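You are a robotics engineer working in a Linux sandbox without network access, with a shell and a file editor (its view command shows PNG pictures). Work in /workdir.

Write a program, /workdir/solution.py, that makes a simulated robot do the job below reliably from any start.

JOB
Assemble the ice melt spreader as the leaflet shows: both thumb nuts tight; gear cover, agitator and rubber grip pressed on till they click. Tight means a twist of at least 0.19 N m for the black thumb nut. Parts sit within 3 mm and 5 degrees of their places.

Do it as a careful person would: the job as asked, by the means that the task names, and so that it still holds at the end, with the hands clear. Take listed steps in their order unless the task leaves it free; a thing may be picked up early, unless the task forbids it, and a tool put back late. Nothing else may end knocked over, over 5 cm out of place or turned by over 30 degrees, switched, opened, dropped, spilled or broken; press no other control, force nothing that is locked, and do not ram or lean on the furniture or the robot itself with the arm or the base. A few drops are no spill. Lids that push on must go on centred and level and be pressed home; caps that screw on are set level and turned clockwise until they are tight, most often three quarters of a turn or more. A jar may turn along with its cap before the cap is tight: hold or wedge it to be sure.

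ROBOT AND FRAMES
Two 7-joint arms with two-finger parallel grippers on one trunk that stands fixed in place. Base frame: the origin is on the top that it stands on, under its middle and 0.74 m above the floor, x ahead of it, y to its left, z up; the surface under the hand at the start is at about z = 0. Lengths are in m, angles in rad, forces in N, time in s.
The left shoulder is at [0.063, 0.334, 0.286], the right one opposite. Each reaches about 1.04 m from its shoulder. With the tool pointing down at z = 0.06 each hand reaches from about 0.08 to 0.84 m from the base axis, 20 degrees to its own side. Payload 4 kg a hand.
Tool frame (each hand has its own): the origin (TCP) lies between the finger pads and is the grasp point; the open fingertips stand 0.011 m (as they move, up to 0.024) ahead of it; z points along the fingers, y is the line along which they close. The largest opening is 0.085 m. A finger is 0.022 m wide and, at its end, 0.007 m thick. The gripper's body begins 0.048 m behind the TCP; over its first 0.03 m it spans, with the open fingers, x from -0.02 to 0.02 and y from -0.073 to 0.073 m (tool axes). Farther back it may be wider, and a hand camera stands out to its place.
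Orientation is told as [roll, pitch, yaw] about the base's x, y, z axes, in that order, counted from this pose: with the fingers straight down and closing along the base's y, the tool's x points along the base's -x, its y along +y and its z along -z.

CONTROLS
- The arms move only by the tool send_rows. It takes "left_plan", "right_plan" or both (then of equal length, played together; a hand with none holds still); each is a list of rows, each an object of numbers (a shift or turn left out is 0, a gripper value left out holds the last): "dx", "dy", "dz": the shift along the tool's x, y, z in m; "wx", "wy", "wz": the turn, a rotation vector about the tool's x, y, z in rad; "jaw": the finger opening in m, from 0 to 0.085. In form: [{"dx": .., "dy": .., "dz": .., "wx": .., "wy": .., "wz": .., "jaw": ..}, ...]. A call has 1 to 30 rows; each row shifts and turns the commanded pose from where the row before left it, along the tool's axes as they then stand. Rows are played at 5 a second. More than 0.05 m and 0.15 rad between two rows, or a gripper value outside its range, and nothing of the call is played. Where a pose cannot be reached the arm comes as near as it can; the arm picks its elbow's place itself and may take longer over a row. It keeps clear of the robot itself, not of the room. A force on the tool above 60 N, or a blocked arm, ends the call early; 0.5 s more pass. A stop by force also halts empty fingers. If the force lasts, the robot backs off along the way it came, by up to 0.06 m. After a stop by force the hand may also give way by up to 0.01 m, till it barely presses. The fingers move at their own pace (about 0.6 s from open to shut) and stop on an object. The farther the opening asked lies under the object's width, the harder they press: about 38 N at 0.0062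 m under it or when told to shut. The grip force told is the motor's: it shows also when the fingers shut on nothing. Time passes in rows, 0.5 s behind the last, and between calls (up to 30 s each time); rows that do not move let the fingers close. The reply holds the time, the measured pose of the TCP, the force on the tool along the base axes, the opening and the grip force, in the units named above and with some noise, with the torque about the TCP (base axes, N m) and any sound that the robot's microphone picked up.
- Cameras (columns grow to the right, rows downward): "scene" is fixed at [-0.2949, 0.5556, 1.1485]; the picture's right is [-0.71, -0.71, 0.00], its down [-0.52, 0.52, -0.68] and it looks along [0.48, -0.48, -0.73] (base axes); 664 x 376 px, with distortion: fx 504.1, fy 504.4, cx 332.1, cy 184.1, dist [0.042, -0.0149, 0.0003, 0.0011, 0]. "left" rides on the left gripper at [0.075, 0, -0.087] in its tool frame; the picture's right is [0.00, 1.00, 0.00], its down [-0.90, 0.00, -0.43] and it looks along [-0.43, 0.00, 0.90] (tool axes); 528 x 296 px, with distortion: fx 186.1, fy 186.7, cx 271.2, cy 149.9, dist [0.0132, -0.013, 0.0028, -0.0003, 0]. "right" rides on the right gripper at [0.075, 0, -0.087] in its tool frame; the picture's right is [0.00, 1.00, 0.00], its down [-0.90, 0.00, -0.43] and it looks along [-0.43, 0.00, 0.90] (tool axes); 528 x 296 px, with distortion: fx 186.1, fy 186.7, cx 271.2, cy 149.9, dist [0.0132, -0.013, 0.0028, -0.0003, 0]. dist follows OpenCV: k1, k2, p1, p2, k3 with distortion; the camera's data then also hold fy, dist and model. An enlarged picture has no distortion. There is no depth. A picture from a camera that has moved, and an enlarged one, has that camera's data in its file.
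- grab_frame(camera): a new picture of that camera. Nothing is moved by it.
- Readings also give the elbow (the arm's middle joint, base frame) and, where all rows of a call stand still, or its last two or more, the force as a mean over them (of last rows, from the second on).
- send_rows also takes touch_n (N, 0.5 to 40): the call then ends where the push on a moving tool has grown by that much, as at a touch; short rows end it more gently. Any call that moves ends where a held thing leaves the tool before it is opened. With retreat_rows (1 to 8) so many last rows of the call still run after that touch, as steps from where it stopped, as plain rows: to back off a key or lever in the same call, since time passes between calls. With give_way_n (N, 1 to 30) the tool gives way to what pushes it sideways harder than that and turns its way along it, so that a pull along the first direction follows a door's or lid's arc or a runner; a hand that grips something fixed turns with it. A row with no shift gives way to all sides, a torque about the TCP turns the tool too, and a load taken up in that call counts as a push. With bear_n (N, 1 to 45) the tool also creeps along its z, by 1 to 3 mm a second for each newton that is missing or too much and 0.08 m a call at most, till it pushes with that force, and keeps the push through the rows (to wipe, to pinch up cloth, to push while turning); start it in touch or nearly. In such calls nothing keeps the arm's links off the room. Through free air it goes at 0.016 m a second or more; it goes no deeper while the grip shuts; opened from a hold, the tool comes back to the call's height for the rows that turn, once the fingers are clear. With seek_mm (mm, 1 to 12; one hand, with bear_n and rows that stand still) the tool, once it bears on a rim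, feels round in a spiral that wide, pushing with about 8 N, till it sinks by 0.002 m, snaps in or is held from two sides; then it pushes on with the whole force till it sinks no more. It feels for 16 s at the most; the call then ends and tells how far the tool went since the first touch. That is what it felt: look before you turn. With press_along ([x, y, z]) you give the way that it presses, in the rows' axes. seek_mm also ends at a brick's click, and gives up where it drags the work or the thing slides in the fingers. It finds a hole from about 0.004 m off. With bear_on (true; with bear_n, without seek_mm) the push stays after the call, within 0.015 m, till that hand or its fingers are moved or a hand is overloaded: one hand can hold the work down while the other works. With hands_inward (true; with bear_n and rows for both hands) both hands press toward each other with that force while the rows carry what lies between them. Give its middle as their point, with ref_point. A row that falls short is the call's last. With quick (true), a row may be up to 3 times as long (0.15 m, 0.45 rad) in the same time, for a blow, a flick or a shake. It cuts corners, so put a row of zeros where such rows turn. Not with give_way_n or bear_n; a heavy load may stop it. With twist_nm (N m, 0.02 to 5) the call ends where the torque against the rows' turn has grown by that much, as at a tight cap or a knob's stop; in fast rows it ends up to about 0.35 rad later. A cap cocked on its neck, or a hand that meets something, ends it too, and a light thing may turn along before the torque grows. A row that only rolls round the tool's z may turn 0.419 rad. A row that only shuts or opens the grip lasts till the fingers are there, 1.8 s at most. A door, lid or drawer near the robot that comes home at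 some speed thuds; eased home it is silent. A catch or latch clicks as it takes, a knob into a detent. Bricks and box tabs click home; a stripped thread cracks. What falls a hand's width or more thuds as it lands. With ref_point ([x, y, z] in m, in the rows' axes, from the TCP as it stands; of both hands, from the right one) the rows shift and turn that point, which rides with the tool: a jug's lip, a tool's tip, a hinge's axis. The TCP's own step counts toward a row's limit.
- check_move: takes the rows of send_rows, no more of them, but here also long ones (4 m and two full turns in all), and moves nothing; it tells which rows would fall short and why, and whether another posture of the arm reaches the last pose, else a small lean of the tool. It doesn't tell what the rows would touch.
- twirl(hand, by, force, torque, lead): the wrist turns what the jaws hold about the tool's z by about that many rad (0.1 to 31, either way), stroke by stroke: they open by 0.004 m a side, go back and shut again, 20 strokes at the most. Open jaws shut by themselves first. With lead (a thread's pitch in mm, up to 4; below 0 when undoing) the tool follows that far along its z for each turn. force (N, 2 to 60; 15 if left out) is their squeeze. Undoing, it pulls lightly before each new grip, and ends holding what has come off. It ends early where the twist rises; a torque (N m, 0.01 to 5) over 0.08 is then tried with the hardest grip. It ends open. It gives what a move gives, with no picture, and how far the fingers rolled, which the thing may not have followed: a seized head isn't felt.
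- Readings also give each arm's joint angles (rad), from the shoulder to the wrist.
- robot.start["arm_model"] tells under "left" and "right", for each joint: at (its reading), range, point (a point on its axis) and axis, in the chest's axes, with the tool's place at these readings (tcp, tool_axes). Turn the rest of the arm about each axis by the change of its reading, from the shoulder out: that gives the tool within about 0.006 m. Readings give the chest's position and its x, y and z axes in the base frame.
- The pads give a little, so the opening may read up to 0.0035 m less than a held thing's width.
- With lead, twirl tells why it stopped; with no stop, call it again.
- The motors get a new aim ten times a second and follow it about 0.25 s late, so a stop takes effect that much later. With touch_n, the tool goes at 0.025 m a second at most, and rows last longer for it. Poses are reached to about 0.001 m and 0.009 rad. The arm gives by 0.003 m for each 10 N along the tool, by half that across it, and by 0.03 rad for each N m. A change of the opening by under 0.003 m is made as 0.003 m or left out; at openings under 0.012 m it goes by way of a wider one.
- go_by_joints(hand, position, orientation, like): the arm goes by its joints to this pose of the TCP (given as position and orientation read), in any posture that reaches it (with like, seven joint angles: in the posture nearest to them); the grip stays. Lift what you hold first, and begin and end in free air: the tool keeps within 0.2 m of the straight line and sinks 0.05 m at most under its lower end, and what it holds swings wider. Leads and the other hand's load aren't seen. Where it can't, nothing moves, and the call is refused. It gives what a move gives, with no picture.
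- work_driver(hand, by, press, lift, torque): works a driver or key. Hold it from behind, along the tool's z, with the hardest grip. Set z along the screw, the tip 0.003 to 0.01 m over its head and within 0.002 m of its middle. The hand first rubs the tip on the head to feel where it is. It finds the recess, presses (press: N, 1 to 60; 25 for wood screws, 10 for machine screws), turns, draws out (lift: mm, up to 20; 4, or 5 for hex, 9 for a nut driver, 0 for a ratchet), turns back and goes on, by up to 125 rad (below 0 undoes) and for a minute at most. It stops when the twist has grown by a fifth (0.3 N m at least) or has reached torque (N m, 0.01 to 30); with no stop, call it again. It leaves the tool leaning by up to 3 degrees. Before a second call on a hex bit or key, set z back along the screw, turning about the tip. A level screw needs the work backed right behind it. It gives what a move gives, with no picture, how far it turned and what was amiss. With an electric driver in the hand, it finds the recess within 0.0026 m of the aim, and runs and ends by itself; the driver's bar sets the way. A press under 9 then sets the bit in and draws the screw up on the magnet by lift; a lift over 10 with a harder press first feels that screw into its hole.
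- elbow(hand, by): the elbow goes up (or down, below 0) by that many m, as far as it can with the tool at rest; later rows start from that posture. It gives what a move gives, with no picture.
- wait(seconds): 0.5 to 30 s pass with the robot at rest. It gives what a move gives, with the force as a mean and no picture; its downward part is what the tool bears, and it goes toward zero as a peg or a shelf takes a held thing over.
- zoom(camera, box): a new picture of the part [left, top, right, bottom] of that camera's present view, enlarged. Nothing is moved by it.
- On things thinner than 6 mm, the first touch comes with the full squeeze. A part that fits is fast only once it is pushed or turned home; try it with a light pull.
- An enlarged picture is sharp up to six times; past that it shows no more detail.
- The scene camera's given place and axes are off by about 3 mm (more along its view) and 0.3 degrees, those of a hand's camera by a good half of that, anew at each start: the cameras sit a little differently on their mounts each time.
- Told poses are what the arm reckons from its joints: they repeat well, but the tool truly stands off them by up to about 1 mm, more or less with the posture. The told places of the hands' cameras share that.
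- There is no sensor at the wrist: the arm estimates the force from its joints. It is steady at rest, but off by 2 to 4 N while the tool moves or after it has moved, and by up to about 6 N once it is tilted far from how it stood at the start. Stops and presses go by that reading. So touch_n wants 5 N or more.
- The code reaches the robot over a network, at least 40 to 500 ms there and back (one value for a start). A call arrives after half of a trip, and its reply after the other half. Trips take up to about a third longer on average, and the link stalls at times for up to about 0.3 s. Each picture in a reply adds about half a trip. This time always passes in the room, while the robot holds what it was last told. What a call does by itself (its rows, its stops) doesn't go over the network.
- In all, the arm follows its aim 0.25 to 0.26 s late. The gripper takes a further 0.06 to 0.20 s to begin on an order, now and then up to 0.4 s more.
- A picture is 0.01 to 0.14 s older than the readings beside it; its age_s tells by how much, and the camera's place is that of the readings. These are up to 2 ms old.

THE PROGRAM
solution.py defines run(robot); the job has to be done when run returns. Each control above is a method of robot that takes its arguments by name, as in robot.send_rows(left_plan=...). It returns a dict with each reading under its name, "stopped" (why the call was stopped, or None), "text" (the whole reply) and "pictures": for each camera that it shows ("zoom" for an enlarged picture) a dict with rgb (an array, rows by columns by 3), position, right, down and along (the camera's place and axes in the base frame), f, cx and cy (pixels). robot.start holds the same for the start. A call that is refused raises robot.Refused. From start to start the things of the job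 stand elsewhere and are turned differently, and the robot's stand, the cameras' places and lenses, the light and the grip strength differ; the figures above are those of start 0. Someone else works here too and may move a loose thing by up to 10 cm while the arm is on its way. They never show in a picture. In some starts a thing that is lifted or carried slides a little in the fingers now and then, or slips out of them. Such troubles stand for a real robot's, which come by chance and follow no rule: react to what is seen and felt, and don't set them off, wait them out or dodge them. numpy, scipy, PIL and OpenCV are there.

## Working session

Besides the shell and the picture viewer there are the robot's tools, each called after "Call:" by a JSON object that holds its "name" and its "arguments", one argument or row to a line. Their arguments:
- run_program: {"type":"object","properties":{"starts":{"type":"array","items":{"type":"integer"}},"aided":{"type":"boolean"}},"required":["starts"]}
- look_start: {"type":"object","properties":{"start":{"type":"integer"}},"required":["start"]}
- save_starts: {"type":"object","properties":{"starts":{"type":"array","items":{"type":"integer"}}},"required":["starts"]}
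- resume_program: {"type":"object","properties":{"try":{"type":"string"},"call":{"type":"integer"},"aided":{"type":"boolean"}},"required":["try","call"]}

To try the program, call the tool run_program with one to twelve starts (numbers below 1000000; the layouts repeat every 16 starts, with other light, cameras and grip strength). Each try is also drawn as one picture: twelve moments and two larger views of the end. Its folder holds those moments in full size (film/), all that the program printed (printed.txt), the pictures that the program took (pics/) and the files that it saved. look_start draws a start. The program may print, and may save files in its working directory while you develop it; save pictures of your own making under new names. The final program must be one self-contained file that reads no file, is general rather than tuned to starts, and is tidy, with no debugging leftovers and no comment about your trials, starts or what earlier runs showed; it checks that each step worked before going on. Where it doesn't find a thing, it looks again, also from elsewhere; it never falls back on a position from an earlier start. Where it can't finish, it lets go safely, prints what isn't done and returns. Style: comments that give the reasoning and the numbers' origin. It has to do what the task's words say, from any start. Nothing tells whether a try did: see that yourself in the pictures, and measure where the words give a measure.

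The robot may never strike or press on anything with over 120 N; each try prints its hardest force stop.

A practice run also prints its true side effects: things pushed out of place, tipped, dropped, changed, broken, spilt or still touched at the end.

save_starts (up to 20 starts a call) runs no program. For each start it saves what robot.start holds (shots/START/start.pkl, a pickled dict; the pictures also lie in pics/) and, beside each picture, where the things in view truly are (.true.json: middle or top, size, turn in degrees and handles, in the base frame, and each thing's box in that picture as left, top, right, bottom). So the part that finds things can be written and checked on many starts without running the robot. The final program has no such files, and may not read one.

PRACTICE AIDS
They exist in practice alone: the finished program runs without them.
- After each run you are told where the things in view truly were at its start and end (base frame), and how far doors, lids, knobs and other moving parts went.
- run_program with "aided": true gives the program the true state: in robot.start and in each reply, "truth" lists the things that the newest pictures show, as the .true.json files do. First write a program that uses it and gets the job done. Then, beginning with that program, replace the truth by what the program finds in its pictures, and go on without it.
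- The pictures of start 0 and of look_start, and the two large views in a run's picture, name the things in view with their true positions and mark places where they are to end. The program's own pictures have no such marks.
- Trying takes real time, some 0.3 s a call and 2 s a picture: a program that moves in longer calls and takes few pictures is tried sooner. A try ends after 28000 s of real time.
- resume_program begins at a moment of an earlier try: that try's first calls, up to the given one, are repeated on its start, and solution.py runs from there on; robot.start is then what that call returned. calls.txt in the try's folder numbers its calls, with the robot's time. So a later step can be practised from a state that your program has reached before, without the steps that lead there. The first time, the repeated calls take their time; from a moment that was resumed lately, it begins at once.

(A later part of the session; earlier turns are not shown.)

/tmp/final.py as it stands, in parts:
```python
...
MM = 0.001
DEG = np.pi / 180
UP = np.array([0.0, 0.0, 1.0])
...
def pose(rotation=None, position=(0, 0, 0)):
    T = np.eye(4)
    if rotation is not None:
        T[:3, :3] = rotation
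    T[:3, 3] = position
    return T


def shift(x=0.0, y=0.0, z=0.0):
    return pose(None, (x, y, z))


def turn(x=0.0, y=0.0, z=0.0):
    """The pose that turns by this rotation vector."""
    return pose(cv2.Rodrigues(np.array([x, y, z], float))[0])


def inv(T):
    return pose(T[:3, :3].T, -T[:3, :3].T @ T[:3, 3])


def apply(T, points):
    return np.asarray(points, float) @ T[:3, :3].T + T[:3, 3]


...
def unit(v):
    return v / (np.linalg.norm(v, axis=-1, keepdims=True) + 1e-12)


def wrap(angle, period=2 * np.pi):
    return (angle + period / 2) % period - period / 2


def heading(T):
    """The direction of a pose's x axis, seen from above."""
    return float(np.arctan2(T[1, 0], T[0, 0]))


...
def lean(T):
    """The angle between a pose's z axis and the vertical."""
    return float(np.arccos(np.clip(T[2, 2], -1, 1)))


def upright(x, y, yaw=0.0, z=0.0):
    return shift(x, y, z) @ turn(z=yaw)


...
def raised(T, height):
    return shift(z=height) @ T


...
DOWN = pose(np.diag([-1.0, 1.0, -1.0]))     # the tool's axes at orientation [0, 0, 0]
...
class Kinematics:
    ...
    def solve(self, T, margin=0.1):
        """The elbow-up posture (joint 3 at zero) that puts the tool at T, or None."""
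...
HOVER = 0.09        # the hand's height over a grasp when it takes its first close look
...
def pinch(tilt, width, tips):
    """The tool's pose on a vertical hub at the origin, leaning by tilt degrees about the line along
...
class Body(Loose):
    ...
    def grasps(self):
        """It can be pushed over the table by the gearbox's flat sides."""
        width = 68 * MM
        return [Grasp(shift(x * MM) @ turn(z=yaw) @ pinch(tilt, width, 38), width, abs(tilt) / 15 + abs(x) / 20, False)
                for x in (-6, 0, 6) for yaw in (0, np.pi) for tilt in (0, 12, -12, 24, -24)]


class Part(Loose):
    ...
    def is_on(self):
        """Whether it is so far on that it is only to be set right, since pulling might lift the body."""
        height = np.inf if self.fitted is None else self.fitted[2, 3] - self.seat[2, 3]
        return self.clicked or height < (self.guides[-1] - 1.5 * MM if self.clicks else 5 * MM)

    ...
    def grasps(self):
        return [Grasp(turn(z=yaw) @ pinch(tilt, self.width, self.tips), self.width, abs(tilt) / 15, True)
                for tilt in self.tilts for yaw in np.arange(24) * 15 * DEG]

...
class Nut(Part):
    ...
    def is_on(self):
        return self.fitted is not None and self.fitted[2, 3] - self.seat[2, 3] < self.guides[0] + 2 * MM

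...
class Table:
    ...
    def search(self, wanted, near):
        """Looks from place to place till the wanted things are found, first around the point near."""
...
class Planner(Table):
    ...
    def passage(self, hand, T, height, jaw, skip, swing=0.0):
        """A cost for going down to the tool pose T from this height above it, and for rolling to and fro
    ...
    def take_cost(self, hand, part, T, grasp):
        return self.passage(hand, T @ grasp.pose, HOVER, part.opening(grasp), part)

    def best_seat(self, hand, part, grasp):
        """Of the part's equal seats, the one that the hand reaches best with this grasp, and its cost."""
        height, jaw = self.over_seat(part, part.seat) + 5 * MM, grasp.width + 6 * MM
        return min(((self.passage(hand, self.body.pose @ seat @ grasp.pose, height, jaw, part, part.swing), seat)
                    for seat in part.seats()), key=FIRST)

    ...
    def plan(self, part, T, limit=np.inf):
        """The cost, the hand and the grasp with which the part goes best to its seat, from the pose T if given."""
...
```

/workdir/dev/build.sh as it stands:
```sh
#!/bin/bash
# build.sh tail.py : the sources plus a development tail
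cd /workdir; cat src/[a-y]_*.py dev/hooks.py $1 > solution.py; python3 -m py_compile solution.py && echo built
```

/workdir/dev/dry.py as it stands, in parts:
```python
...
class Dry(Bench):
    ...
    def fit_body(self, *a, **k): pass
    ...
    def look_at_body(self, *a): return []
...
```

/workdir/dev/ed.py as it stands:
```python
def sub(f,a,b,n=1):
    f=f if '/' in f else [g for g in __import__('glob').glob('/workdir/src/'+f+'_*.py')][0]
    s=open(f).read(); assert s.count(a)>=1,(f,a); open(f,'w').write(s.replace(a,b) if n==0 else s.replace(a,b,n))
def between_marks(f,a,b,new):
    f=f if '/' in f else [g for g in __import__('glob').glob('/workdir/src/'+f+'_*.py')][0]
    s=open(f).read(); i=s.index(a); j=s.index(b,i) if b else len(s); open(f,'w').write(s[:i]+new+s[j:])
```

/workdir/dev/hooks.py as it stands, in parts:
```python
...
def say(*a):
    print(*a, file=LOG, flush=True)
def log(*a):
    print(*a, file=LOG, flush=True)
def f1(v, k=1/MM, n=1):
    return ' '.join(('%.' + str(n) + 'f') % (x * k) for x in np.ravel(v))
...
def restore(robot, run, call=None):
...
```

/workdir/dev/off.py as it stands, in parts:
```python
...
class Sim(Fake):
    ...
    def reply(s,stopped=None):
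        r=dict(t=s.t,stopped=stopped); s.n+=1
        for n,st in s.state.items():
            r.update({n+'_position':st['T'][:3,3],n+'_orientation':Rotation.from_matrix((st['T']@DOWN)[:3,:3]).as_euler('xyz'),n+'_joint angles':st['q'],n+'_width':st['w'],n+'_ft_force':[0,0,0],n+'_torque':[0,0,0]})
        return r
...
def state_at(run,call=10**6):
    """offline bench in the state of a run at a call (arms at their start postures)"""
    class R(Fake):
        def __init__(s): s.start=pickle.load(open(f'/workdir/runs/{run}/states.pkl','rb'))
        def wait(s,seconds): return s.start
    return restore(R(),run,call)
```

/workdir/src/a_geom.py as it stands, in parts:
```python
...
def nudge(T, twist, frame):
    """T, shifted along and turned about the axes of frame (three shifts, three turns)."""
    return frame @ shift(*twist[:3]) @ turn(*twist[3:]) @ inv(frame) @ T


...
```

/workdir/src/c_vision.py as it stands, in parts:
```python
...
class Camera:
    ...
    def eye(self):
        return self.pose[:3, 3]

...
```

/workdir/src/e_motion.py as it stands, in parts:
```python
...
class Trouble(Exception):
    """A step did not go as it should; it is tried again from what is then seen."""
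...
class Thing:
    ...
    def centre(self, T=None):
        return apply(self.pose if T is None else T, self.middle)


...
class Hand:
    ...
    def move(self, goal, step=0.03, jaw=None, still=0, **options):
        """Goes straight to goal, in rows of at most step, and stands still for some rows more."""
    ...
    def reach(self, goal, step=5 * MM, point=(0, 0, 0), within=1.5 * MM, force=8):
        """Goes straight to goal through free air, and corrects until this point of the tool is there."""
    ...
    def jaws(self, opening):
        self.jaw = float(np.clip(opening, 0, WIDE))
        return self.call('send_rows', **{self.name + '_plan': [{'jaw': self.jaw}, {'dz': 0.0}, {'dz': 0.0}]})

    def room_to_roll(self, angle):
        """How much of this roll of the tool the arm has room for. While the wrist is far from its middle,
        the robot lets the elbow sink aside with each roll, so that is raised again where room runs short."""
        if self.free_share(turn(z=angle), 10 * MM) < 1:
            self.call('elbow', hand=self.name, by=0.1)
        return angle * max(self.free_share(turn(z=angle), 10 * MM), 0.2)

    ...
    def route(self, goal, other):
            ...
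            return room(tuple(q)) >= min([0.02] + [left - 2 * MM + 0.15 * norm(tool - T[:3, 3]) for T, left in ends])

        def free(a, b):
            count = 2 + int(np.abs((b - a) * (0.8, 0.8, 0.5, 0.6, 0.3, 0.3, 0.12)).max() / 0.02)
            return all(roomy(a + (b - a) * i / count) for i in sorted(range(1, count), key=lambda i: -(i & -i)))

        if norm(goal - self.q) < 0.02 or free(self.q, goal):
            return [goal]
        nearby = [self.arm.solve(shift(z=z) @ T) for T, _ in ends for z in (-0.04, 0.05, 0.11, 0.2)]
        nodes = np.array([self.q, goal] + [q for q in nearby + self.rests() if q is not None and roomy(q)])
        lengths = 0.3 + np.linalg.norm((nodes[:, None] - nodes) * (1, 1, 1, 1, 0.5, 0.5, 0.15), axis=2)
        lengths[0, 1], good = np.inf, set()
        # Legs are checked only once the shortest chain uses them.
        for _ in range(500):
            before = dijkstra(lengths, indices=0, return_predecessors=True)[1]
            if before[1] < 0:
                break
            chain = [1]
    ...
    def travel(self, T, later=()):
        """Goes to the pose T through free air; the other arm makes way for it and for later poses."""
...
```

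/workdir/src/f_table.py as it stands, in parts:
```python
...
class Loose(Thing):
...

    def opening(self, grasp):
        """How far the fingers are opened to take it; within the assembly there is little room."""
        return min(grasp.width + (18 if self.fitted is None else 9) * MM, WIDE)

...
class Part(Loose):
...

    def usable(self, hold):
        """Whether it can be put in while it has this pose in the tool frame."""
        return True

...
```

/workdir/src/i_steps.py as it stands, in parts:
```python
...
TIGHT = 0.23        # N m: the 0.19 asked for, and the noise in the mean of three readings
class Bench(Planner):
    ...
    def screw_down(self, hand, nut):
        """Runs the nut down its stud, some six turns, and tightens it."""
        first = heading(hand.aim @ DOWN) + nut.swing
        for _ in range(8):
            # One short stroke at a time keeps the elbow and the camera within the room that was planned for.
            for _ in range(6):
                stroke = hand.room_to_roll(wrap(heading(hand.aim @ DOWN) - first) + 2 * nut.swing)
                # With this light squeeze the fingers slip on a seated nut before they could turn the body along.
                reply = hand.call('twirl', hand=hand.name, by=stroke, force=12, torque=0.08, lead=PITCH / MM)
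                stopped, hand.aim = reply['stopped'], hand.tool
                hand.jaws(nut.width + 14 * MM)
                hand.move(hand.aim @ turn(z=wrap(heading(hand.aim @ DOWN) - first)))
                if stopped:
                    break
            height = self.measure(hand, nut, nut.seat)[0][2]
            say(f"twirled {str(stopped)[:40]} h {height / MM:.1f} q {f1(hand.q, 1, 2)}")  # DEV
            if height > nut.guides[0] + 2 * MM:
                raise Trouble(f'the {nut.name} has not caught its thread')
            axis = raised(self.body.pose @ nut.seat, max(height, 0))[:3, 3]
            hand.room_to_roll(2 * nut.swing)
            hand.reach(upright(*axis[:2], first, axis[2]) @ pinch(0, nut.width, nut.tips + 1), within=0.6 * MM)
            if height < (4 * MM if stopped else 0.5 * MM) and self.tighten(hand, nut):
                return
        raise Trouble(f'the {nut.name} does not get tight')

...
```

```bash
cd /workdir && python3 - <<'EOF'
import glob,re
for f in sorted(glob.glob('runs/08[034]_start*/log.txt')):
    L=open(f).read().split('\n')
    for i,l in enumerate(L):
        if l.startswith('grip ') and 'idle' in l:
            q=[x for x in L[:i] if x.startswith('twirled')][-1].split(' q ')[1].split()
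            h=[x for x in L[:i] if x.startswith('twirled')][-1].split(' h ')[1].split()[0]
            nb=[x for x in L[i:] if re.match(r'n\d+ body',x)][0].split()
            tw=l.split('twists ')[1].split(' Fz')[0].split()
            ts=[int(re.search(r' t(\d+) ',x)[1]) for x in L[i-len(tw)-7:i] if x.startswith('  [')]
            nut=len([x for x in L[:i] if x.startswith('== black thumb nut: ') and 'carried' not in x])
            print(f[9:17], int(f[14:17])%16, 'nut',nut,'g',l.split()[1],'h',h,'q4',q[3],'q7',q[6],'n',len(tw),'max',max(map(float,tw)),'Fz',l.split()[-1],'dt %.2f'%((ts[-1]-ts[0])/(len(ts)-1)),'turn',nb[-1])
EOF
```

```text
start336 0 nut 1 g 31 h 0.7 q4 1.41 q7 -1.25 n 3 max 0.3 Fz 5 dt 1.11 turn -0.1
start336 0 nut 2 g 30 h 0.9 q4 0.73 q7 -1.20 n 7 max 0.44 Fz 6 dt 1.15 turn -0.1
start337 1 nut 1 g 37 h 0.8 q4 1.93 q7 0.88 n 6 max 0.41 Fz 7 dt 1.08 turn -0.5
start337 1 nut 2 g 36 h 1.1 q4 1.50 q7 1.02 n 3 max 0.39 Fz 6 dt 1.22 turn -0.2
start339 3 nut 1 g 33 h 1.0 q4 0.90 q7 1.09 n 6 max 0.47 Fz 4 dt 0.92 turn -1.7
start339 3 nut 2 g 32 h 0.3 q4 2.27 q7 -1.15 n 7 max 0.3 Fz 4 dt 0.85 turn 0.2
start340 4 nut 1 g 30 h 0.5 q4 1.40 q7 -1.25 n 5 max 0.4 Fz 2 dt 0.82 turn -0.4
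start340 4 nut 2 g 29 h 0.3 q4 0.85 q7 -1.10 n 3 max 0.36 Fz 5 dt 1.00 turn -0.0
start342 6 nut 1 g 38 h 0.1 q4 0.88 q7 1.09 n 4 max 0.35 Fz 1 dt 1.10 turn -0.0
start342 6 nut 2 g 38 h -1.1 q4 2.03 q7 -0.95 n 4 max 0.38 Fz 7 dt 1.10 turn -0.4
start343 7 nut 1 g 38 h 0.9 q4 2.13 q7 1.16 n 10 max 0.39 Fz 4 dt 0.88 turn -1.2
start343 7 nut 2 g 39 h 0.6 q4 1.21 q7 -1.07 n 8 max 0.33 Fz 3 dt 0.93 turn -2.7
start344 8 nut 1 g 28 h 1.1 q4 1.90 q7 1.03 n 3 max 0.47 Fz 4 dt 0.89 turn -0.2
start344 8 nut 2 g 29 h -0.3 q4 1.72 q7 0.96 n 6 max 0.25 Fz 3 dt 0.83 turn -0.4
start345 9 nut 1 g 37 h 0.2 q4 2.05 q7 0.83 n 4 max 0.36 Fz 7 dt 0.90 turn -0.1
start345 9 nut 2 g 38 h -0.9 q4 1.64 q7 0.81 n 6 max 0.39 Fz 2 dt 0.83 turn -2.8
start346 10 nut 1 g 38 h 0.3 q4 1.35 q7 -1.03 n 5 max 0.38 Fz 4 dt 1.18 turn -0.2
start346 10 nut 2 g 38 h 1.8 q4 0.61 q7 -1.09 n 6 max 0.39 Fz 4 dt 1.25 turn 0.1
start347 11 nut 1 g 39 h 1.0 q4 1.00 q7 0.96 n 6 max 0.38 Fz 4 dt 0.92 turn -1.0
start347 11 nut 2 g 39 h 0.6 q4 1.13 q7 0.91 n 3 max 0.39 Fz 3 dt 1.00 turn -0.5
start348 12 nut 1 g 32 h 0.3 q4 1.38 q7 -0.87 n 6 max 0.29 Fz 5 dt 1.17 turn -0.2
start348 12 nut 2 g 33 h -0.2 q4 1.85 q7 -1.29 n 7 max 0.39 Fz 4 dt 1.08 turn 0.0
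start349 13 nut 1 g 43 h 0.5 q4 0.48 q7 -1.23 n 9 max 0.45 Fz 6 dt 1.13 turn -21.2
start349 13 nut 2 g 43 h -0.6 q4 2.17 q7 1.17 n 4 max 0.39 Fz 4 dt 1.20 turn -0.2
start350 14 nut 1 g 34 h 2.0 q4 1.42 q7 -1.25 n 4 max 0.35 Fz 5 dt 1.10 turn 0.1
start350 14 nut 2 g 34 h 1.2 q4 1.18 q7 -1.25 n 7 max 0.39 Fz 2 dt 1.15 turn -1.1
start351 15 nut 1 g 35 h 0.3 q4 1.37 q7 0.96 n 3 max 0.51 Fz 6 dt 1.33 turn -1.6
start351 15 nut 2 g 35 h -0.2 q4 1.66 q7 0.86 n 5 max 0.35 Fz 4 dt 1.27 turn -0.1
start352 0 nut 1 g 38 h 0.6 q4 1.41 q7 -1.25 n 4 max 0.41 Fz 5 dt 1.00 turn -0.2
start352 0 nut 2 g 38 h 1.1 q4 0.73 q7 -1.19 n 4 max 0.32 Fz 4 dt 1.00 turn -0.3
start353 1 nut 2 g 40 h 1.4 q4 1.17 q7 -1.18 n 6 max 0.28 Fz 6 dt 1.25 turn -9.1
start353 1 nut 3 g 40 h -0.6 q4 1.47 q7 0.94 n 5 max 0.51 Fz 6 dt 1.18 turn -5.6
start354 2 nut 1 g 33 h 1.6 q4 1.06 q7 -1.04 n 5 max 0.42 Fz 7 dt 1.00 turn -0.6
start354 2 nut 2 g 33 h 1.8 q4 1.45 q7 -1.22 n 7 max 0.41 Fz 5 dt 0.92 turn -1.1
start355 3 nut 1 g 41 h 0.3 q4 1.97 q7 -1.15 n 4 max 0.34 Fz 7 dt 1.00 turn -5.0
start355 3 nut 2 g 41 h -1.2 q4 0.31 q7 1.22 n 3 max 0.34 Fz 4 dt 1.00 turn -0.4
start356 4 nut 1 g 39 h 0.8 q4 1.41 q7 -1.26 n 4 max 0.35 Fz 5 dt 1.00 turn -0.1
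start356 4 nut 2 g 39 h 0.6 q4 0.89 q7 -1.10 n 5 max 0.4 Fz 4 dt 1.00 turn -2.8
start357 5 nut 3 g 28 h -0.3 q4 2.07 q7 0.68 n 4 max 0.43 Fz 6 dt 0.90 turn -0.5
start357 5 nut 4 g 28 h -0.7 q4 1.66 q7 0.93 n 4 max 0.35 Fz 6 dt 0.90 turn -0.2
start358 6 nut 1 g 34 h -0.6 q4 0.88 q7 1.09 n 4 max 0.43 Fz 3 dt 1.00 turn -0.6
start358 6 nut 2 g 35 h -0.7 q4 2.03 q7 -0.93 n 3 max 0.36 Fz 7 dt 1.00 turn -0.2
start359 7 nut 1 g 31 h 1.2 q4 2.14 q7 0.94 n 5 max 0.34 Fz 6 dt 1.27 turn -0.6
start359 7 nut 2 g 31 h -0.4 q4 1.21 q7 -1.09 n 4 max 0.35 Fz 4 dt 1.20 turn -0.4
start360 8 nut 1 g 42 h 0.9 q4 1.91 q7 1.04 n 3 max 0.35 Fz 6 dt 0.89 turn -0.2
start360 8 nut 2 g 42 h -0.5 q4 1.73 q7 0.96 n 5 max 0.4 Fz 6 dt 0.91 turn -0.4
start361 9 nut 1 g 39 h 1.0 q4 1.51 q7 -1.20 n 6 max 0.3 Fz 3 dt 1.00 turn -0.8
start361 9 nut 2 g 39 h -0.6 q4 1.62 q7 0.78 n 5 max 0.39 Fz 4 dt 0.91 turn -1.9
start362 10 nut 1 g 37 h 0.8 q4 1.35 q7 -1.25 n 8 max 0.37 Fz 4 dt 1.07 turn -0.4
start362 10 nut 2 g 36 h 0.7 q4 0.60 q7 -1.06 n 4 max 0.34 Fz 2 dt 1.20 turn -0.1
start363 11 nut 1 g 36 h 0.8 q4 1.00 q7 0.96 n 6 max 0.35 Fz 2 dt 1.08 turn -0.6
start363 11 nut 3 g 36 h 0.2 q4 2.10 q7 -1.04 n 12 max 0.35 Fz 3 dt 1.06 turn -2.7
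start364 12 nut 1 g 37 h 1.1 q4 1.40 q7 -1.10 n 3 max 0.3 Fz 6 dt 1.00 turn -0.3
start364 12 nut 2 g 37 h 1.3 q4 1.85 q7 -1.31 n 4 max 0.36 Fz 6 dt 1.00 turn -0.0
start365 13 nut 1 g 32 h 0.2 q4 0.41 q7 -1.23 n 16 max 0.19 Fz 4 dt 0.86 turn 12.8
start366 14 nut 1 g 31 h 0.6 q4 1.41 q7 -1.26 n 5 max 0.27 Fz -0 dt 0.91 turn -0.2
start366 14 nut 2 g 31 h -0.4 q4 1.16 q7 -1.27 n 5 max 0.34 Fz 4 dt 1.00 turn -0.2
start367 15 nut 1 g 42 h 1.5 q4 1.35 q7 0.73 n 6 max 0.43 Fz 5 dt 0.92 turn -0.3
start367 15 nut 2 g 42 h -1.0 q4 1.68 q7 0.68 n 3 max 0.36 Fz 7 dt 0.89 turn -0.8
start368 0 nut 1 g 41 h 0.9 q4 1.41 q7 -1.26 n 5 max 0.41 Fz 4 dt 0.91 turn -0.3
start368 0 nut 2 g 42 h 1.6 q4 0.67 q7 -1.20 n 5 max 0.28 Fz 5 dt 0.91 turn -7.6
start369 1 nut 1 g 41 h 0.7 q4 1.96 q7 0.88 n 6 max 0.44 Fz 6 dt 0.92 turn -0.6
start369 1 nut 2 g 41 h 0.1 q4 1.51 q7 0.98 n 3 max 0.32 Fz 7 dt 0.89 turn -0.7
start370 2 nut 1 g 32 h 0.7 q4 1.07 q7 -1.04 n 3 max 0.35 Fz 4 dt 1.11 turn -0.3
start370 2 nut 2 g 33 h 1.1 q4 1.46 q7 -1.25 n 5 max 0.3 Fz 3 dt 1.09 turn -0.6
start371 3 nut 1 g 40 h 2.6 q4 1.98 q7 -1.17 n 6 max 0.39 Fz 4 dt 0.83 turn -0.7
start371 3 nut 2 g 39 h -0.2 q4 0.47 q7 1.00 n 6 max 0.38 Fz 7 dt 0.92 turn -0.2
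```

```bash
cd /workdir && cat > dev/tail12.py <<'EOF'

def trial(b, hand, nut, depth, count, tips, tilt=0.0, push=0.0, angle=0.099):
    first = heading(hand.aim @ DOWN)
    axis = (b.body.pose @ nut.seat)[:3, 3]
    G = upright(*axis[:2], first, axis[2]) @ pinch(0, nut.width, tips)
    hand.reach(G, within=0.6 * MM)
    inward = unit((b.body.pose[:3, 3] - axis) * (1, 1, 0)); side = np.cross(UP, inward)
    def stroke():
        hand.move(hand.aim @ turn(z=angle))
        return hand.twist
    idle = [stroke() for _ in range(4)]
    z0, f0 = hand.tool[2, 3], hand.force[2]
    hand.jaws(0)
    c = axis + 10 * MM * UP
    D = shift(*inward * push * MM) @ shift(z=-depth * MM) @ shift(*c) @ turn(*side * tilt * DEG) @ shift(*-c)
    hand.move(D @ hand.aim, step=1.5 * MM)
    z1, f1_ = hand.tool[2, 3], hand.force[2]
    tw, fs, ts, ms = [], [], [], []
    for _ in range(count):
        tw.append(stroke() - np.mean(idle)); fs.append(hand.force[2]); ts.append(-hand.tool[:3, 2] @ inward); ms.append(np.array(hand.reply[hand.name + '_torque']) @ side)
    z2 = hand.tool[2, 3]
    hand.move(inv(D) @ hand.aim, step=1.5 * MM)
    hand.jaws(nut.width + 14 * MM)
    hand.move(hand.aim @ turn(z=-angle * (count + 4)))
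    before = b.body.pose
    b.fit_body(b.look_at_body(hand, nut.centre()), 12 * MM)
    print(f'depth {depth} tilt {tilt} push {push} idle', f1(idle, 1, 2), 'z', f1([z1 - z0, z2 - z0]), 'F', f1([f0, f1_] + fs, 1, 0), 'tw', f1(tw, 1, 2), 'lean', f1(ts, 1 / DEG), 'M', f1(ms, 1, 2), 'turned %.1f' % (wrap(heading(b.body.pose) - heading(before)) / DEG))

def run(robot):
    b = restore(robot, '084_start365', 358)
    nut = b.parts[5]; hand = b.hands[0]
    for depth, tilt in ((4, 2), (4, 2), (4, -2), (4, 1), (4, 0), (4, 3)):
        trial(b, hand, nut, depth, 5, 6, tilt)
EOF
dev/build.sh dev/tail12.py
```

```text
built
```

Call:
{"name": "resume_program", "arguments": {
  "try": "084_start365",
  "call": 358
}}

```text
start 365: the program ran to its end; ended at 842 s after 111 calls; force stops 0; side effects: none; picture: runs/086_start365/film.png
truly, at the start (base frame, m): spreader body middle [0.265, -0.3, 0.061], turned 3.0 degrees; gear spindle middle [0.543, -0.023, 0.064], turned -121.0 degrees; gear crank middle [0.189, -0.394, 0.025], turned 179.0 degrees; spinner disc middle [0.254, 0.085, 0.011], turned 139.0 degrees; hopper deck middle [0.409, 0.108, 0.009], turned 175.0 degrees; flow disc middle [0.371, -0.019, 0.01], turned -125.0 degrees; hopper middle [0.576, -0.663, 0.04], turned -145.0 degrees; lump sieve middle [0.28, -0.572, 0.012], turned -119.0 degrees; gear cover middle [0.35, -0.119, 0.018], turned 40.0 degrees; black thumb nut middle [0.21, -0.035, 0.008], turned -33.0 degrees; black thumb nut middle [0.444, -0.147, 0.008], turned 119.0 degrees; agitator middle [0.492, -0.208, 0.009], turned 102.0 degrees; rubber grip middle [0.423, -0.482, 0.015], turned -84.0 degrees; crank rest middle [0.51, -0.447, 0.027], turned -90.0 degrees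; spreader leaflet middle [0.671, -0.313, 0.133], turned -86.0 degrees; spindle holder middle [0.543, -0.023, 0.008], turned -121.0 degrees
truly, at the end (base frame, m): spreader body middle [0.283, -0.328, 0.061], turned -33.0 degrees; gear spindle middle [0.305, -0.342, 0.084], turned 177.0 degrees; gear crank middle [0.356, -0.375, 0.038], turned -33.0 degrees; spinner disc middle [0.305, -0.342, 0.097], turned -122.0 degrees; hopper deck middle [0.305, -0.342, 0.119], turned -33.0 degrees; flow disc middle [0.371, -0.019, 0.01], turned -125.0 degrees; hopper middle [0.576, -0.663, 0.04], turned -145.0 degrees; lump sieve middle [0.28, -0.572, 0.012], turned -119.0 degrees; gear cover middle [0.311, -0.346, 0.068], turned -33.0 degrees; black thumb nut middle [0.21, -0.035, 0.008], turned -33.0 degrees; black thumb nut middle [0.24, -0.348, 0.121], turned 27.0 degrees; rubber grip middle [0.423, -0.482, 0.015], turned -84.0 degrees; spreader leaflet middle [0.671, -0.313, 0.133], turned -86.0 degrees
depth 4 tilt 2 push 0.0 idle -0.03 0.00 0.09 0.08 z 0.1 -0.4 F 2 7 5 6 9 8 5 tw 0.08 0.14 0.14 0.18 0.10 lean 1.6 1.7 1.5 1.6 1.6 M -0.49 -0.08 -0.19 -0.53 -0.32 turned -9.4
depth 4 tilt 2 push 0.0 idle 0.08 0.15 0.09 0.04 z -0.2 -0.8 F 1 7 6 7 7 4 5 tw 0.04 0.24 0.22 0.18 0.36 lean 1.7 1.8 1.6 1.6 1.5 M -0.11 -0.26 -0.32 -0.09 -0.13 turned -0.3
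depth 4 tilt -2 push 0.0 idle 0.11 0.11 0.08 0.02 z 0.8 0.6 F 1 4 6 7 4 8 8 tw 0.11 0.07 0.14 0.07 -0.05 lean -2.0 -2.1 -2.0 -2.1 -2.2 M -0.01 -0.12 -0.13 -0.02 0.29 turned -26.4
depth 4 tilt 1 push 0.0 idle -0.01 0.01 0.05 0.03 z -0.1 -1.3 F -0 6 6 6 5 7 2 tw 0.18 0.23 0.25 0.49 0.42 lean 0.9 0.8 0.6 0.8 0.7 M -0.17 -0.27 -0.18 -0.26 -0.24 turned -0.7
depth 4 tilt 0 push 0.0 idle 0.01 0.06 0.01 0.05 z 0.0 -0.8 F 2 5 5 4 4 7 4 tw 0.19 0.04 0.05 0.18 0.24 lean -0.0 -0.1 0.0 -0.1 -0.1 M 0.09 -0.19 -0.35 0.01 -0.05 turned -0.5
depth 4 tilt 3 push 0.0 idle 0.06 0.11 0.10 0.00 z 0.1 -0.8 F 1 5 6 6 6 5 7 tw 0.22 0.10 0.04 0.27 0.32 lean 2.9 2.9 2.8 2.8 2.7 M -0.35 -0.33 0.05 0.03 -0.18 turned -0.6
```

```bash
cd /workdir && python3 - <<'EOF'
s=open('dev/tail12.py').read()
s=s[:s.index('def run')]
s=s.replace("""    print(f'depth {depth} tilt {tilt} push {push} idle', f1(idle, 1, 2), 'z', f1([z1 - z0, z2 - z0]), 'F', f1([f0, f1_] + fs, 1, 0), 'tw', f1(tw, 1, 2), 'lean', f1(ts, 1 / DEG), 'M', f1(ms, 1, 2), 'turned %.1f' % (wrap(heading(b.body.pose) - heading(before)) / DEG))""",
"""    print(f'd{depth} t{tilt} z', f1([z2 - z0]), 'F %.0f' % (np.mean(fs) - f0), 'tw', f1(tw, 100, 0), 'turned %.1f' % (wrap(heading(b.body.pose) - heading(before)) / DEG))""")
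s+='''
def run(robot):
    b = restore(robot, '084_start365', 358)
    nut = b.parts[5]; hand = b.hands[0]
    for i in range(3):
        for depth, tilt in ((6, 3), (3, 3), (6, 1.5), (3, 1.5), (6, 0)):
            trial(b, hand, nut, depth, 6, 7, tilt)
'''
open('dev/tail12.py','w').write(s)
EOF
dev/build.sh dev/tail12.py
```

```text
built
```

Call:
{"name": "resume_program", "arguments": {
  "try": "084_start365",
  "call": 358
}}

```text
start 365: the program ran to its end; ended at 1045 s after 292 calls; force stops 0; side effects: none; picture: runs/087_start365/film.png
truly, at the start (base frame, m): spreader body middle [0.265, -0.3, 0.061], turned 3.0 degrees; gear spindle middle [0.543, -0.023, 0.064], turned -121.0 degrees; gear crank middle [0.189, -0.394, 0.025], turned 179.0 degrees; spinner disc middle [0.254, 0.085, 0.011], turned 139.0 degrees; hopper deck middle [0.409, 0.108, 0.009], turned 175.0 degrees; flow disc middle [0.371, -0.019, 0.01], turned -125.0 degrees; hopper middle [0.576, -0.663, 0.04], turned -145.0 degrees; lump sieve middle [0.28, -0.572, 0.012], turned -119.0 degrees; gear cover middle [0.35, -0.119, 0.018], turned 40.0 degrees; black thumb nut middle [0.21, -0.035, 0.008], turned -33.0 degrees; black thumb nut middle [0.444, -0.147, 0.008], turned 119.0 degrees; agitator middle [0.492, -0.208, 0.009], turned 102.0 degrees; rubber grip middle [0.423, -0.482, 0.015], turned -84.0 degrees; crank rest middle [0.51, -0.447, 0.027], turned -90.0 degrees; spreader leaflet middle [0.671, -0.313, 0.133], turned -86.0 degrees; spindle holder middle [0.543, -0.023, 0.008], turned -121.0 degrees
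truly, at the end (base frame, m): spreader body middle [0.279, -0.337, 0.061], turned -42.0 degrees; gear spindle middle [0.298, -0.354, 0.084], turned 168.0 degrees; gear crank middle [0.342, -0.395, 0.038], turned -42.0 degrees; spinner disc middle [0.298, -0.354, 0.097], turned -132.0 degrees; hopper deck middle [0.297, -0.354, 0.119], turned -42.0 degrees; flow disc middle [0.371, -0.019, 0.01], turned -125.0 degrees; hopper middle [0.576, -0.663, 0.04], turned -145.0 degrees; lump sieve middle [0.28, -0.572, 0.012], turned -119.0 degrees; gear cover middle [0.303, -0.359, 0.068], turned -42.0 degrees; black thumb nut middle [0.21, -0.035, 0.008], turned -33.0 degrees; black thumb nut middle [0.233, -0.349, 0.121], turned 12.0 degrees; rubber grip middle [0.423, -0.482, 0.015], turned -84.0 degrees; spreader leaflet middle [0.671, -0.313, 0.133], turned -86.0 degrees
d6 t3 z -1.1 F 6 tw 7 21 21 5 17 14 turned -6.9
d3 t3 z -0.5 F 4 tw 20 21 31 49 32 28 turned 0.1
d6 t1.5 z -1.3 F 9 tw 20 20 13 18 12 37 turned -15.3
d3 t1.5 z -1.2 F 4 tw 47 42 38 24 24 37 turned -0.1
d6 t0 z -0.1 F 10 tw 25 30 36 25 22 10 turned -24.9
d6 t3 z -1.8 F 7 tw 39 34 39 15 7 30 turned -0.7
d3 t3 z -1.3 F 3 tw 27 34 34 25 16 32 turned 0.0
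d6 t1.5 z -2.6 F 8 tw 44 38 38 20 12 34 turned 0.0
d3 t1.5 z -0.8 F 4 tw 31 33 26 15 13 28 turned 0.1
d6 t0 z -2.3 F 7 tw 41 43 34 36 32 32 turned 0.1
d6 t3 z -1.8 F 7 tw 14 24 26 18 2 8 turned 0.2
d3 t3 z -0.9 F 5 tw 30 36 39 23 8 25 turned 0.4
d6 t1.5 z -1.9 F 6 tw 20 25 28 22 9 12 turned -0.1
d3 t1.5 z -1.2 F 3 tw 22 40 30 28 12 16 turned 0.0
d6 t0 z -2.1 F 6 tw 20 36 27 10 10 4 turned -0.4
```

```bash
cd /workdir && cat > /tmp/e.py <<'EOF'
import sys; sys.path.insert(0,'/workdir/dev')
from ed import *
between_marks('i','''        """Turns the nut on with the hardest grip''','''    # -- the whole job''','''        """Turns the nut on with the hardest grip, and tells whether the twist has reached TIGHT.

        Only its weight holds the body. It stands up to brisk strokes of 0.4 N m while its far end rests on
        the table, so the hand bears down by 3 mm and leans by 2 degrees toward that end. The twist is read at
        rest after each stroke, as it is too noisy while the arm moves; by then it has eased, so it errs low."""

        def stroke():
            hand.move(hand.aim @ turn(z=0.099))
            return hand.twist

        idle, twists = np.mean([stroke() for _ in range(6)]), []
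        hand.jaws(0)
        if hand.width < nut.width - 5 * MM:
            raise Trouble(f'the {nut.name} is not between the fingers')
        across = np.cross(UP, unit((self.body.pose[:3, 3] - nut.centre()) * (1, 1, 0)))
        bearing_down = nudge(np.eye(4), (0, 0, -3 * MM, *across * 2 * DEG), shift(*nut.centre()))
        hand.move(bearing_down @ hand.aim, step=1.5 * MM)
        # Weak fingers slip and bite again on each of the nut's 12 lobes, every five strokes. After eight
        # the body is looked at again, since it may have turned along after all.
        while len(twists) < 8 and np.sum(twists[-3:]) < 3 * TIGHT:
            twists.append(stroke() - idle)
        stroke()        # one more, for good measure
        say(f'grip {hand.reply[hand.name + "_finger_force"]:.0f} idle {idle:.2f} twists', f1(twists, 1, 2), f'Fz {hand.force[2]:.0f}')  # DEV
        hand.move(inv(bearing_down) @ hand.aim, step=1.5 * MM)
        hand.jaws(nut.width + 14 * MM)
        hand.move(hand.aim @ turn(z=-0.099 * len(twists)))
        return np.sum(twists[-3:]) >= 3 * TIGHT

''')
EOF
python3 /tmp/e.py; grep -n "def nudge" -A8 src/a_geom.py; grep -n "def locate" -A22 src/c_vision.py; grep -n "HOVER" src/*.py | cut -c1-150
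```

```text
88:def nudge(T, twist, frame):
89-    """T, shifted along and turned about the axes of frame (three shifts, three turns)."""
90-    return frame @ shift(*twist[:3]) @ turn(*twist[3:]) @ inv(frame) @ T
91-
92-
93-def raised(T, height):
94-    return shift(z=height) @ T
95-
96-
211:def locate(views, shape, T, freedom, frame, radius, spins=(0.0,), others=()):
212-    """The best fit within radius of T, turned by about one of the spins."""
213-    step = max(radius / 8, 1.5 * MM)
214-    guesses = [spun(T, angle, frame(T)[:3, 3]) for angle in spins]
215-    found = sweep(views, shape, guesses, grid(radius, step), step, others, 2)
216-    return best_fit(views, shape, [T] + [guess for _, guess in found], freedom, frame, others, max(step, 2 * MM))
217-
218-
219-def grid(radius, step, axes=np.eye(3)[:2]):
220-    """Shifts along the axes, spaced by step, within radius."""
221-    ticks = np.arange(-int(radius / step), int(radius / step) + 1) * step
222-    shifts = np.array(list(itertools.product(ticks, repeat=len(axes)))) @ np.array(axes)
223-    return shifts[np.linalg.norm(shifts, axis=1) <= radius * 1.001]
src/f_table.py:6:HOVER = 0.09        # the hand's height over a grasp when it takes its first close look
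src/f_table.py:238:                                           for height in np.arange(0, HOVER, 8 * MM) for down in downs]
src/h_plan.py:43:        return self.passage(hand, T @ grasp.pose, HOVER, part.opening(grasp), part)
src/h_plan.py:138:                cost = abs(tilt) / 15 + sum(self.passage(hand, T, HOVER, 0.0, part) for T in ends)
src/h_plan.py:168:        takes = [(g.cost + self.passage(h, body.pose @ g.pose, HOVER, body.opening(g), None), h, g)
src/i_steps.py:78:        hand.travel(raised(part.pose @ grasp.pose, HOVER), [part.pose @ grasp.pose])
src/i_steps.py:80:        for height, radius in ((HOVER, 14 * MM), (0.035, 4 * MM), (0.0, 2 * MM)):
src/i_steps.py:81:            if height == HOVER:
src/i_steps.py:111:        hand.move(raised(hand.aim, HOVER - 0.02))
src/i_steps.py:363:        hand.travel(raised(planned, HOVER), [planned])
src/i_steps.py:375:        hand.move(raised(hand.aim, HOVER))
src/i_steps.py:386:        hand.travel(raised(T, HOVER), [T])
```

```bash
cd /workdir && cat > /tmp/e.py <<'EOF'
import sys; sys.path.insert(0,'/workdir/dev')
from ed import *
sub('f','''    def opening(self, grasp):
''','''    def hover(self):
        return HOVER

    def opening(self, grasp):
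''')
sub('f','''    def usable(self, hold):
        return lean(hold @ DOWN) < 4''','''    def hover(self):
        """Up on its stud it may stand at the end of the arm's reach."""
        return 0.05 if self.is_on() else HOVER

    def usable(self, hold):
        return lean(hold @ DOWN) < 4''')
sub('h','return self.passage(hand, T @ grasp.pose, HOVER, part.opening(grasp), part)','return self.passage(hand, T @ grasp.pose, part.hover(), part.opening(grasp), part)')
sub('i','''        hand.travel(raised(part.pose @ grasp.pose, HOVER), [part.pose @ grasp.pose])
        views = []
        for height, radius in ((HOVER, 14 * MM), (0.035, 4 * MM), (0.0, 2 * MM)):
            if height == HOVER:
''','''        hand.travel(raised(part.pose @ grasp.pose, part.hover()), [part.pose @ grasp.pose])
        views = []
        for height, radius in ((part.hover(), 14 * MM), (0.035, 4 * MM), (0.0, 2 * MM)):
            if not views:
''')
EOF
python3 /tmp/e.py; cat dev/off.py; tail -28 /tmp/dry1.txt | cut -c1-220
```

```text
# offline: planning on the saved starts
import pickle,glob,sys,os,json,time
os.chdir('/tmp')
for _f in sorted(glob.glob('/workdir/src/[a-y]_*.py'))+['/workdir/dev/hooks.py']: exec(compile(open(_f).read(),_f,'exec'))
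class Fake:
    Refused=KeyError
    def __init__(s,n): s.start=pickle.load(open(f'/workdir/shots/{n}/start.pkl','rb'))
def truths(n):
    out=[]
    for c in ('scene','left','right'):
        for t in json.load(open(f'/workdir/shots/{n}/pics/000_{c}.true.json'))['things']:
            if not any(u['name']==t['name'] and u['centre']==t['centre'] for u in out): out.append(t)
    extra={4:[dict(name='agitator',centre=[0.045,-0.157,0.009],yaw=-93.0)]}.get(n,[])
    m=96+n+16*(n<4)
    for c in ('scene','left','right') if n<16 else []:
        for t in json.load(open(f'/workdir/shots/{m}/pics/000_{c}.true.json'))['things']+extra:
            if not any(u['name']==t['name'] and norm(np.array(u['centre'])-t['centre'])<0.01 for u in out): out.append(t)
    return out
def bench_at(n):
    b=Bench(Fake(n)); seed(b,truths(n)); return b
class Sim(Fake):
    """kinematic stand-in: moves succeed, pictures are not taken"""
    def attach(s,b):
        s.b=b; s.state={h.name:dict(q=h.q.copy(),T=h.tool.copy(),w=.085) for h in b.hands}; s.t=0; s.n=0; s.worst=(1,'')
    def reply(s,stopped=None):
        r=dict(t=s.t,stopped=stopped); s.n+=1
        for n,st in s.state.items():
            r.update({n+'_position':st['T'][:3,3],n+'_orientation':Rotation.from_matrix((st['T']@DOWN)[:3,:3]).as_euler('xyz'),n+'_joint angles':st['q'],n+'_width':st['w'],n+'_ft_force':[0,0,0],n+'_torque':[0,0,0]})
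        return r
    def wait(s,seconds): return s.reply()
    def twirl(s,**k): return dict(s.reply(),text='',**{'fingers rolled':3})
    def go_by_joints(s,hand,position,orientation,like):
        st=s.state[hand]; st['q']=np.array(like); st['T']=pose(Rotation.from_euler('xyz',orientation).as_matrix(),position)@DOWN
        return s.reply()
    def send_rows(s,**k):
        h=[h for h in s.b.hands if h.name+'_plan' in k][0]; st=s.state[h.name]
        for row in k[h.name+'_plan']:
            T=st['T']@shift(*[row.get(a,0) for a in ('dx','dy','dz')])@turn(*[row.get(a,0) for a in ('wx','wy','wz')])
            q=h.arm.solve(T,0.0)
            if q is None or np.abs(q-st['q']).max()>1.2: return s.reply()
            st['q'],st['T']=q,T
            if 'jaw' in row: st['w']=row['jaw']+(0.009 if row['jaw']<st['w']-0.015 and T[2,3]<0.11 and h.jaw<0.062 and s.b.__dict__.get('closing') else 0)
        return s.reply()
def sim_at(n):
    r=Sim(n); b=Bench(r); seed(b,truths(n)); r.attach(b); return b
def state_at(run,call=10**6):
    """offline bench in the state of a run at a call (arms at their start postures)"""
    class R(Fake):
        def __init__(s): s.start=pickle.load(open(f'/workdir/runs/{run}/states.pkl','rb'))
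        def wait(s,seconds): return s.start
    return restore(R(),run,call)
53 stand 12 body 310 -183 -165 ok max 3.1   26s
54 stand 4 body 324 -103 -78 ok max 2.0   29s
55 stand 15 body 170 197 -91 ok max 2.3 push {'TIGHT ROLL 0.8': 1} 42s
56 stand 5 body 352 -300 100 ok max 3.2   24s
57 stand 1 body 395 -89 -54 ok max 1.9   20s
58 stand 8 body 286 -154 20 ok max 2.4   29s
59 stand 12 body 282 -173 108 ok max 1.8   25s
60 stand 2 body 257 -87 -88 ok max 3.0   21s
61 stand 6 body 273 259 -28 ok max 2.6   25s
62 stand 7 body 239 -85 18 ok max 2.1   21s
63 stand 7 body 369 -192 117 ok max 1.5   18s
64 stand 8 body 240 -147 -161 ok max 1.8  {'MISHAP the right arm finds no free way @ fit install put_in put_in bring travel': 1, 'MISHAP the right arm has no room to move @ fit install lift move': 1} 39s
65 stand 2 body 268 -131 166 ok max 1.7   22s
66 stand 15 body 274 197 -135 ok max 2.1   30s
67 stand 12 body 248 -131 -164 ok max 1.6  {'TIGHT ROLL 0.8': 1} 23s
68 stand 7 body 383 -212 -64 ok max 2.2   27s
69 stand 0 body 322 -170 -61 ok max 1.8   24s
70 stand 10 body 370 -52 159 ok max 1.9   20s
71 stand 15 body 194 121 -61 ok max 2.4   28s
72 stand 15 body 223 193 -24 ok max 2.5  {'MISHAP the right arm finds no free way @ fit install fetch carry take grip grip travel': 3} 333s
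73 stand 13 body 386 -506 22 ok max 3.4   22s
74 stand 3 body 368 196 110 ok max 1.5 push  30s
75 stand 10 body 368 8 25 ok max 3.3   25s
76 stand 9 body 384 -51 131 ok max 1.6   22s
77 stand 0 body 314 -167 161 ok max 3.2   24s
78 stand 11 body 374 173 -159 ok max 2.6   20s
79 stand 1 body 325 16 -35 ok max 1.9   21s
80 stand 14 body 311 -193 9 ok max 3.3   38s
```

```bash
cd /workdir && cat > /tmp/t.py <<'EOF'
exec(open('/workdir/dev/off.py').read())
b=state_at('084_start365')
nut=b.parts[5]; print(nut.fitted[:3,3], nut.pose[:3,3], b.body.pose[:3,3], nut.is_on())
print(b.plan(nut,nut.pose)[:1], b.plan(nut,None)[:1])
nut.fitted=nut.seat
for p in b.parts[6:]:
    print(p.name,b.plan(p,None)[0]); p.fitted,p.pose=p.seat,b.body.pose@p.seat
EOF
python3 /tmp/t.py; (timeout 250 python3 dev/dry.py 10 | cut -c1-250 | grep -v "^==" ) & (timeout 250 python3 dev/dry.py 22 | cut -c1-250| grep -B1 -A1 STUCK; timeout 250 python3 dev/dry.py 64 | cut -c1-250| grep -B1 -A2 STUCK); wait
```

```text
[-0.05126268 -0.03996401  0.11415854] [ 0.24037627 -0.35002315  0.11472207] [ 0.29358586 -0.3869837   0.00044252] True
(inf,) (np.float64(2.16395921996753),)
black thumb nut 1.390359428619902
flow disc 1.9633519228614296
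agitator 1.2132762605143188
rubber grip 0.23386859477881863
hopper 0.24186658410502093
lump sieve 0.7276426149439598
== hopper deck: right, tilt 0 cost 0.1
STUCK start 50.0 goal 27.9 spots 5 0.00 -0.85 -0.00 1.70 -0.00 1.85 -0.00 | 1.31 0.78 0.00 1.33 -0.00 1.04 1.25 | 0.79 -0.05 0.00 1.95 0.00 1.24 0.00
MISHAP the right arm finds no free way @ fit install fetch take grip grip travel
== hopper deck: right, tilt 0 cost 0.5
STUCK start 50.0 goal 27.9 spots 5 0.00 -0.85 -0.00 1.70 -0.00 1.85 -0.00 | 1.31 0.78 0.00 1.33 -0.00 1.04 1.25 | 0.79 -0.05 0.00 1.95 0.00 1.24 0.00
MISHAP the right arm finds no free way @ fit install fetch take grip grip travel
== hopper deck: right, tilt 0 cost 1.3
STUCK start 50.0 goal 27.9 spots 5 0.00 -0.85 -0.00 1.70 -0.00 1.85 -0.00 | 1.31 0.78 0.00 1.33 -0.00 1.04 1.25 | 0.79 -0.05 0.00 1.95 0.00 1.24 0.00
MISHAP the right arm finds no free way @ fit install fetch take grip grip travel
10 stand 12 body 222 -221 -142 ok max 2.2 push {'MISHAP the right arm finds no free way @ fit install put_in put_in bring travel': 1} 83s
stand 1.4412660608007393 ('left', '10.0 36.4', -49.99999999999994)
STUCK start 27.2 goal 17.9 spots 1 1.37 0.89 0.00 1.12 0.19 0.93 2.40 | 0.85 -0.04 0.00 2.39 -0.08 1.05 -0.22 | -0.00 -0.55 0.00 0.60 0.00 0.40 0.00
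MISHAP the right arm finds no free way @ fit install put_in put_in bring travel
== hopper deck: right, tilt 15 cost 1.8
STUCK start 31.1 goal 44.9 spots 5 1.36 1.05 0.00 0.78 0.16 1.10 2.49 | 0.88 0.01 0.00 2.23 0.13 1.14 0.42 | -0.00 -0.55 0.00 0.60 0.00 0.40 0.00
MISHAP the right arm finds no free way @ fit install put_in put_in bring travel
MISHAP the right arm has no room to move @ fit install lift move
```

```bash
cd /workdir && cat > /tmp/t.py <<'EOF'
exec(open('/workdir/dev/off.py').read())
b=state_at('084_start365')
nut=b.parts[5]; print(lean(nut.pose)/DEG, f1(nut.pose[:3,2],1,3))
h=b.hands[0]
for g in nut.grasps()[:24:3]:
    T=nut.pose@g.pose
    q=h.arm.solve(T,0.2); q2=h.arm.solve(raised(T,0.05),0.15)
    print(q if q is None else f1(q,1,2), q2 if q2 is None else f1(q2,1,2), b.take_cost(h,nut,nut.pose,g), b.best_seat(h,nut,g)[0])
EOF
python3 /tmp/t.py; timeout 500 python3 dev/dry.py 25 | cut -c1-250| grep -B1 -A1 STUCK | head -12
```

```text
1.7234391860265668 0.030 -0.005 1.000
None None inf 2.16395921996753
1.30 1.21 0.00 0.31 -0.03 1.64 2.32 None inf 2.16395921996753
1.30 1.21 0.00 0.31 -0.03 1.64 1.54 None inf 2.16395921996753
1.30 1.21 0.00 0.31 -0.03 1.64 0.75 None inf 2.16395921996753
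1.30 1.21 0.00 0.31 -0.03 1.64 -0.03 None inf 2.16395921996753
1.30 1.21 0.00 0.31 -0.03 1.64 -0.82 None inf 2.16395921996753
1.30 1.21 0.00 0.31 -0.03 1.64 -1.60 None inf 2.16395921996753
1.30 1.21 0.00 0.31 -0.03 1.64 -2.39 None inf 2.16395921996753
== hopper deck: right, tilt 0 cost 0.8
STUCK start 34.9 goal 33.9 spots 9 1.30 1.28 0.00 0.22 0.00 1.64 1.84 | 0.81 0.22 0.00 2.05 0.00 0.87 -1.63 | -0.00 -0.85 0.00 1.70 0.00 1.85 0.00
MISHAP the right arm finds no free way @ fit install put_in put_in bring travel
STUCK start 34.9 goal 33.9 spots 9 1.30 1.29 0.00 0.20 0.00 1.66 1.84 | 0.81 0.22 0.00 2.05 0.00 0.87 -1.63 | -0.00 -0.85 0.00 1.70 0.00 1.85 0.00
MISHAP the right arm finds no free way @ fit install put_in put_in bring travel
STUCK start 34.9 goal 50.0 spots 9 1.30 1.29 0.00 0.20 0.00 1.66 1.84 | 1.03 0.52 0.00 1.84 0.00 0.78 -1.55 | -0.00 -0.85 0.00 1.70 0.00 1.85 0.00
MISHAP the right arm finds no free way @ fit put_aside set_down set_down travel
STUCK start 34.9 goal 33.9 spots 9 1.30 1.29 0.00 0.20 0.00 1.66 1.84 | 0.81 0.22 0.00 2.05 0.00 0.87 -1.63 | -0.00 -0.85 0.00 1.70 0.00 1.85 0.00
MISHAP the right arm finds no free way @ fit install put_in put_in bring travel
STUCK start 34.9 goal 50.0 spots 9 1.30 1.29 0.00 0.20 0.00 1.66 1.84 | 1.03 0.52 0.00 1.84 0.00 0.78 -1.55 | -0.00 -0.85 0.00 1.70 0.00 1.85 0.00
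MISHAP the right arm finds no free way @ fit put_aside set_down set_down travel
STUCK start 34.9 goal 33.9 spots 9 1.30 1.29 0.00 0.20 0.00 1.66 1.84 | 0.81 0.22 0.00 2.05 0.00 0.87 -1.63 | -0.00 -0.85 0.00 1.70 0.00 1.85 0.00
```

```bash
cd /workdir && cat > /tmp/e.py <<'EOF'
import sys; sys.path.insert(0,'/workdir/dev')
from ed import *
sub('i','''            axis = raised(self.body.pose @ nut.seat, max(height, 0))[:3, 3]
            hand.room_to_roll(2 * nut.swing)
            hand.reach(upright(*axis[:2], first, axis[2]) @ pinch(0, nut.width, nut.tips + 1), within=0.6 * MM)
''','''            nut.fitted = raised(nut.seat, max(height, 0))       # its thread keeps it straight
            x, y, z = apply(self.body.pose, nut.fitted[:3, 3])
            hand.room_to_roll(2 * nut.swing)
            hand.reach(upright(x, y, first, z) @ pinch(0, nut.width, nut.tips + 1), within=0.6 * MM)
''')
sub('e','''        nearby = [self.arm.solve(shift(z=z) @ T) for T, _ in ends for z in (-0.04, 0.05, 0.11, 0.2)]
''','''        # Near the ends the hand may have to rise or duck, and a stretched arm has to draw in for that.
        nearby = [self.arm.solve(shift(*back * unit((self.arm.shoulder - T[:3, 3]) * (1, 1, 0)) + z * UP) @ T)
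                  for T, _ in ends for back in (0, 0.12, 0.25) for z in (-0.04, 0.05, 0.11, 0.2)]
''')
EOF
python3 /tmp/e.py; grep -n "def set_body" -A12 src/g_search.py;  (for k in 25 10 72; do timeout 280 python3 dev/dry.py $k $k | cut -c1-250; done) & (for k in 64 22 43; do timeout 250 python3 dev/dry.py $k $k | cut -c1-250; done); wait
```

```text
88:    def set_body(self, T):
89-        self.body.pose = T
90-        for part in self.mounted():
91-            part.pose = T @ part.fitted
92-
93-    def known(self):
94-        astray = self.mounted() if self.body.lost else []
95-        return [thing for thing in self.room.things
96-                if thing.pose is not None and not thing.lost and thing not in astray]
97-
98-    def around(self, thing, point):
99-        """The other things that may hide what lies at this point."""
100-        return [(other.shape, other.pose) for other in self.known()
64 stand 8 body 240 -147 -161 ok max 1.8   21s
22 stand 12 body 375 -157 36 ok max 3.3  {'MISHAP the right arm finds no free way @ fit install fetch take grip grip travel': 3} 56s
43 stand 8 body 389 -104 17 ok max 2.4  {'TIGHT ROLL 0.6': 1, 'MISHAP the left arm has no room to move @ fit install put_home screw_down move': 1} 23s
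10 stand 12 body 222 -221 -142 ok max 2.2 push  61s
72 stand 15 body 223 193 -24 ok max 2.5   33s
```

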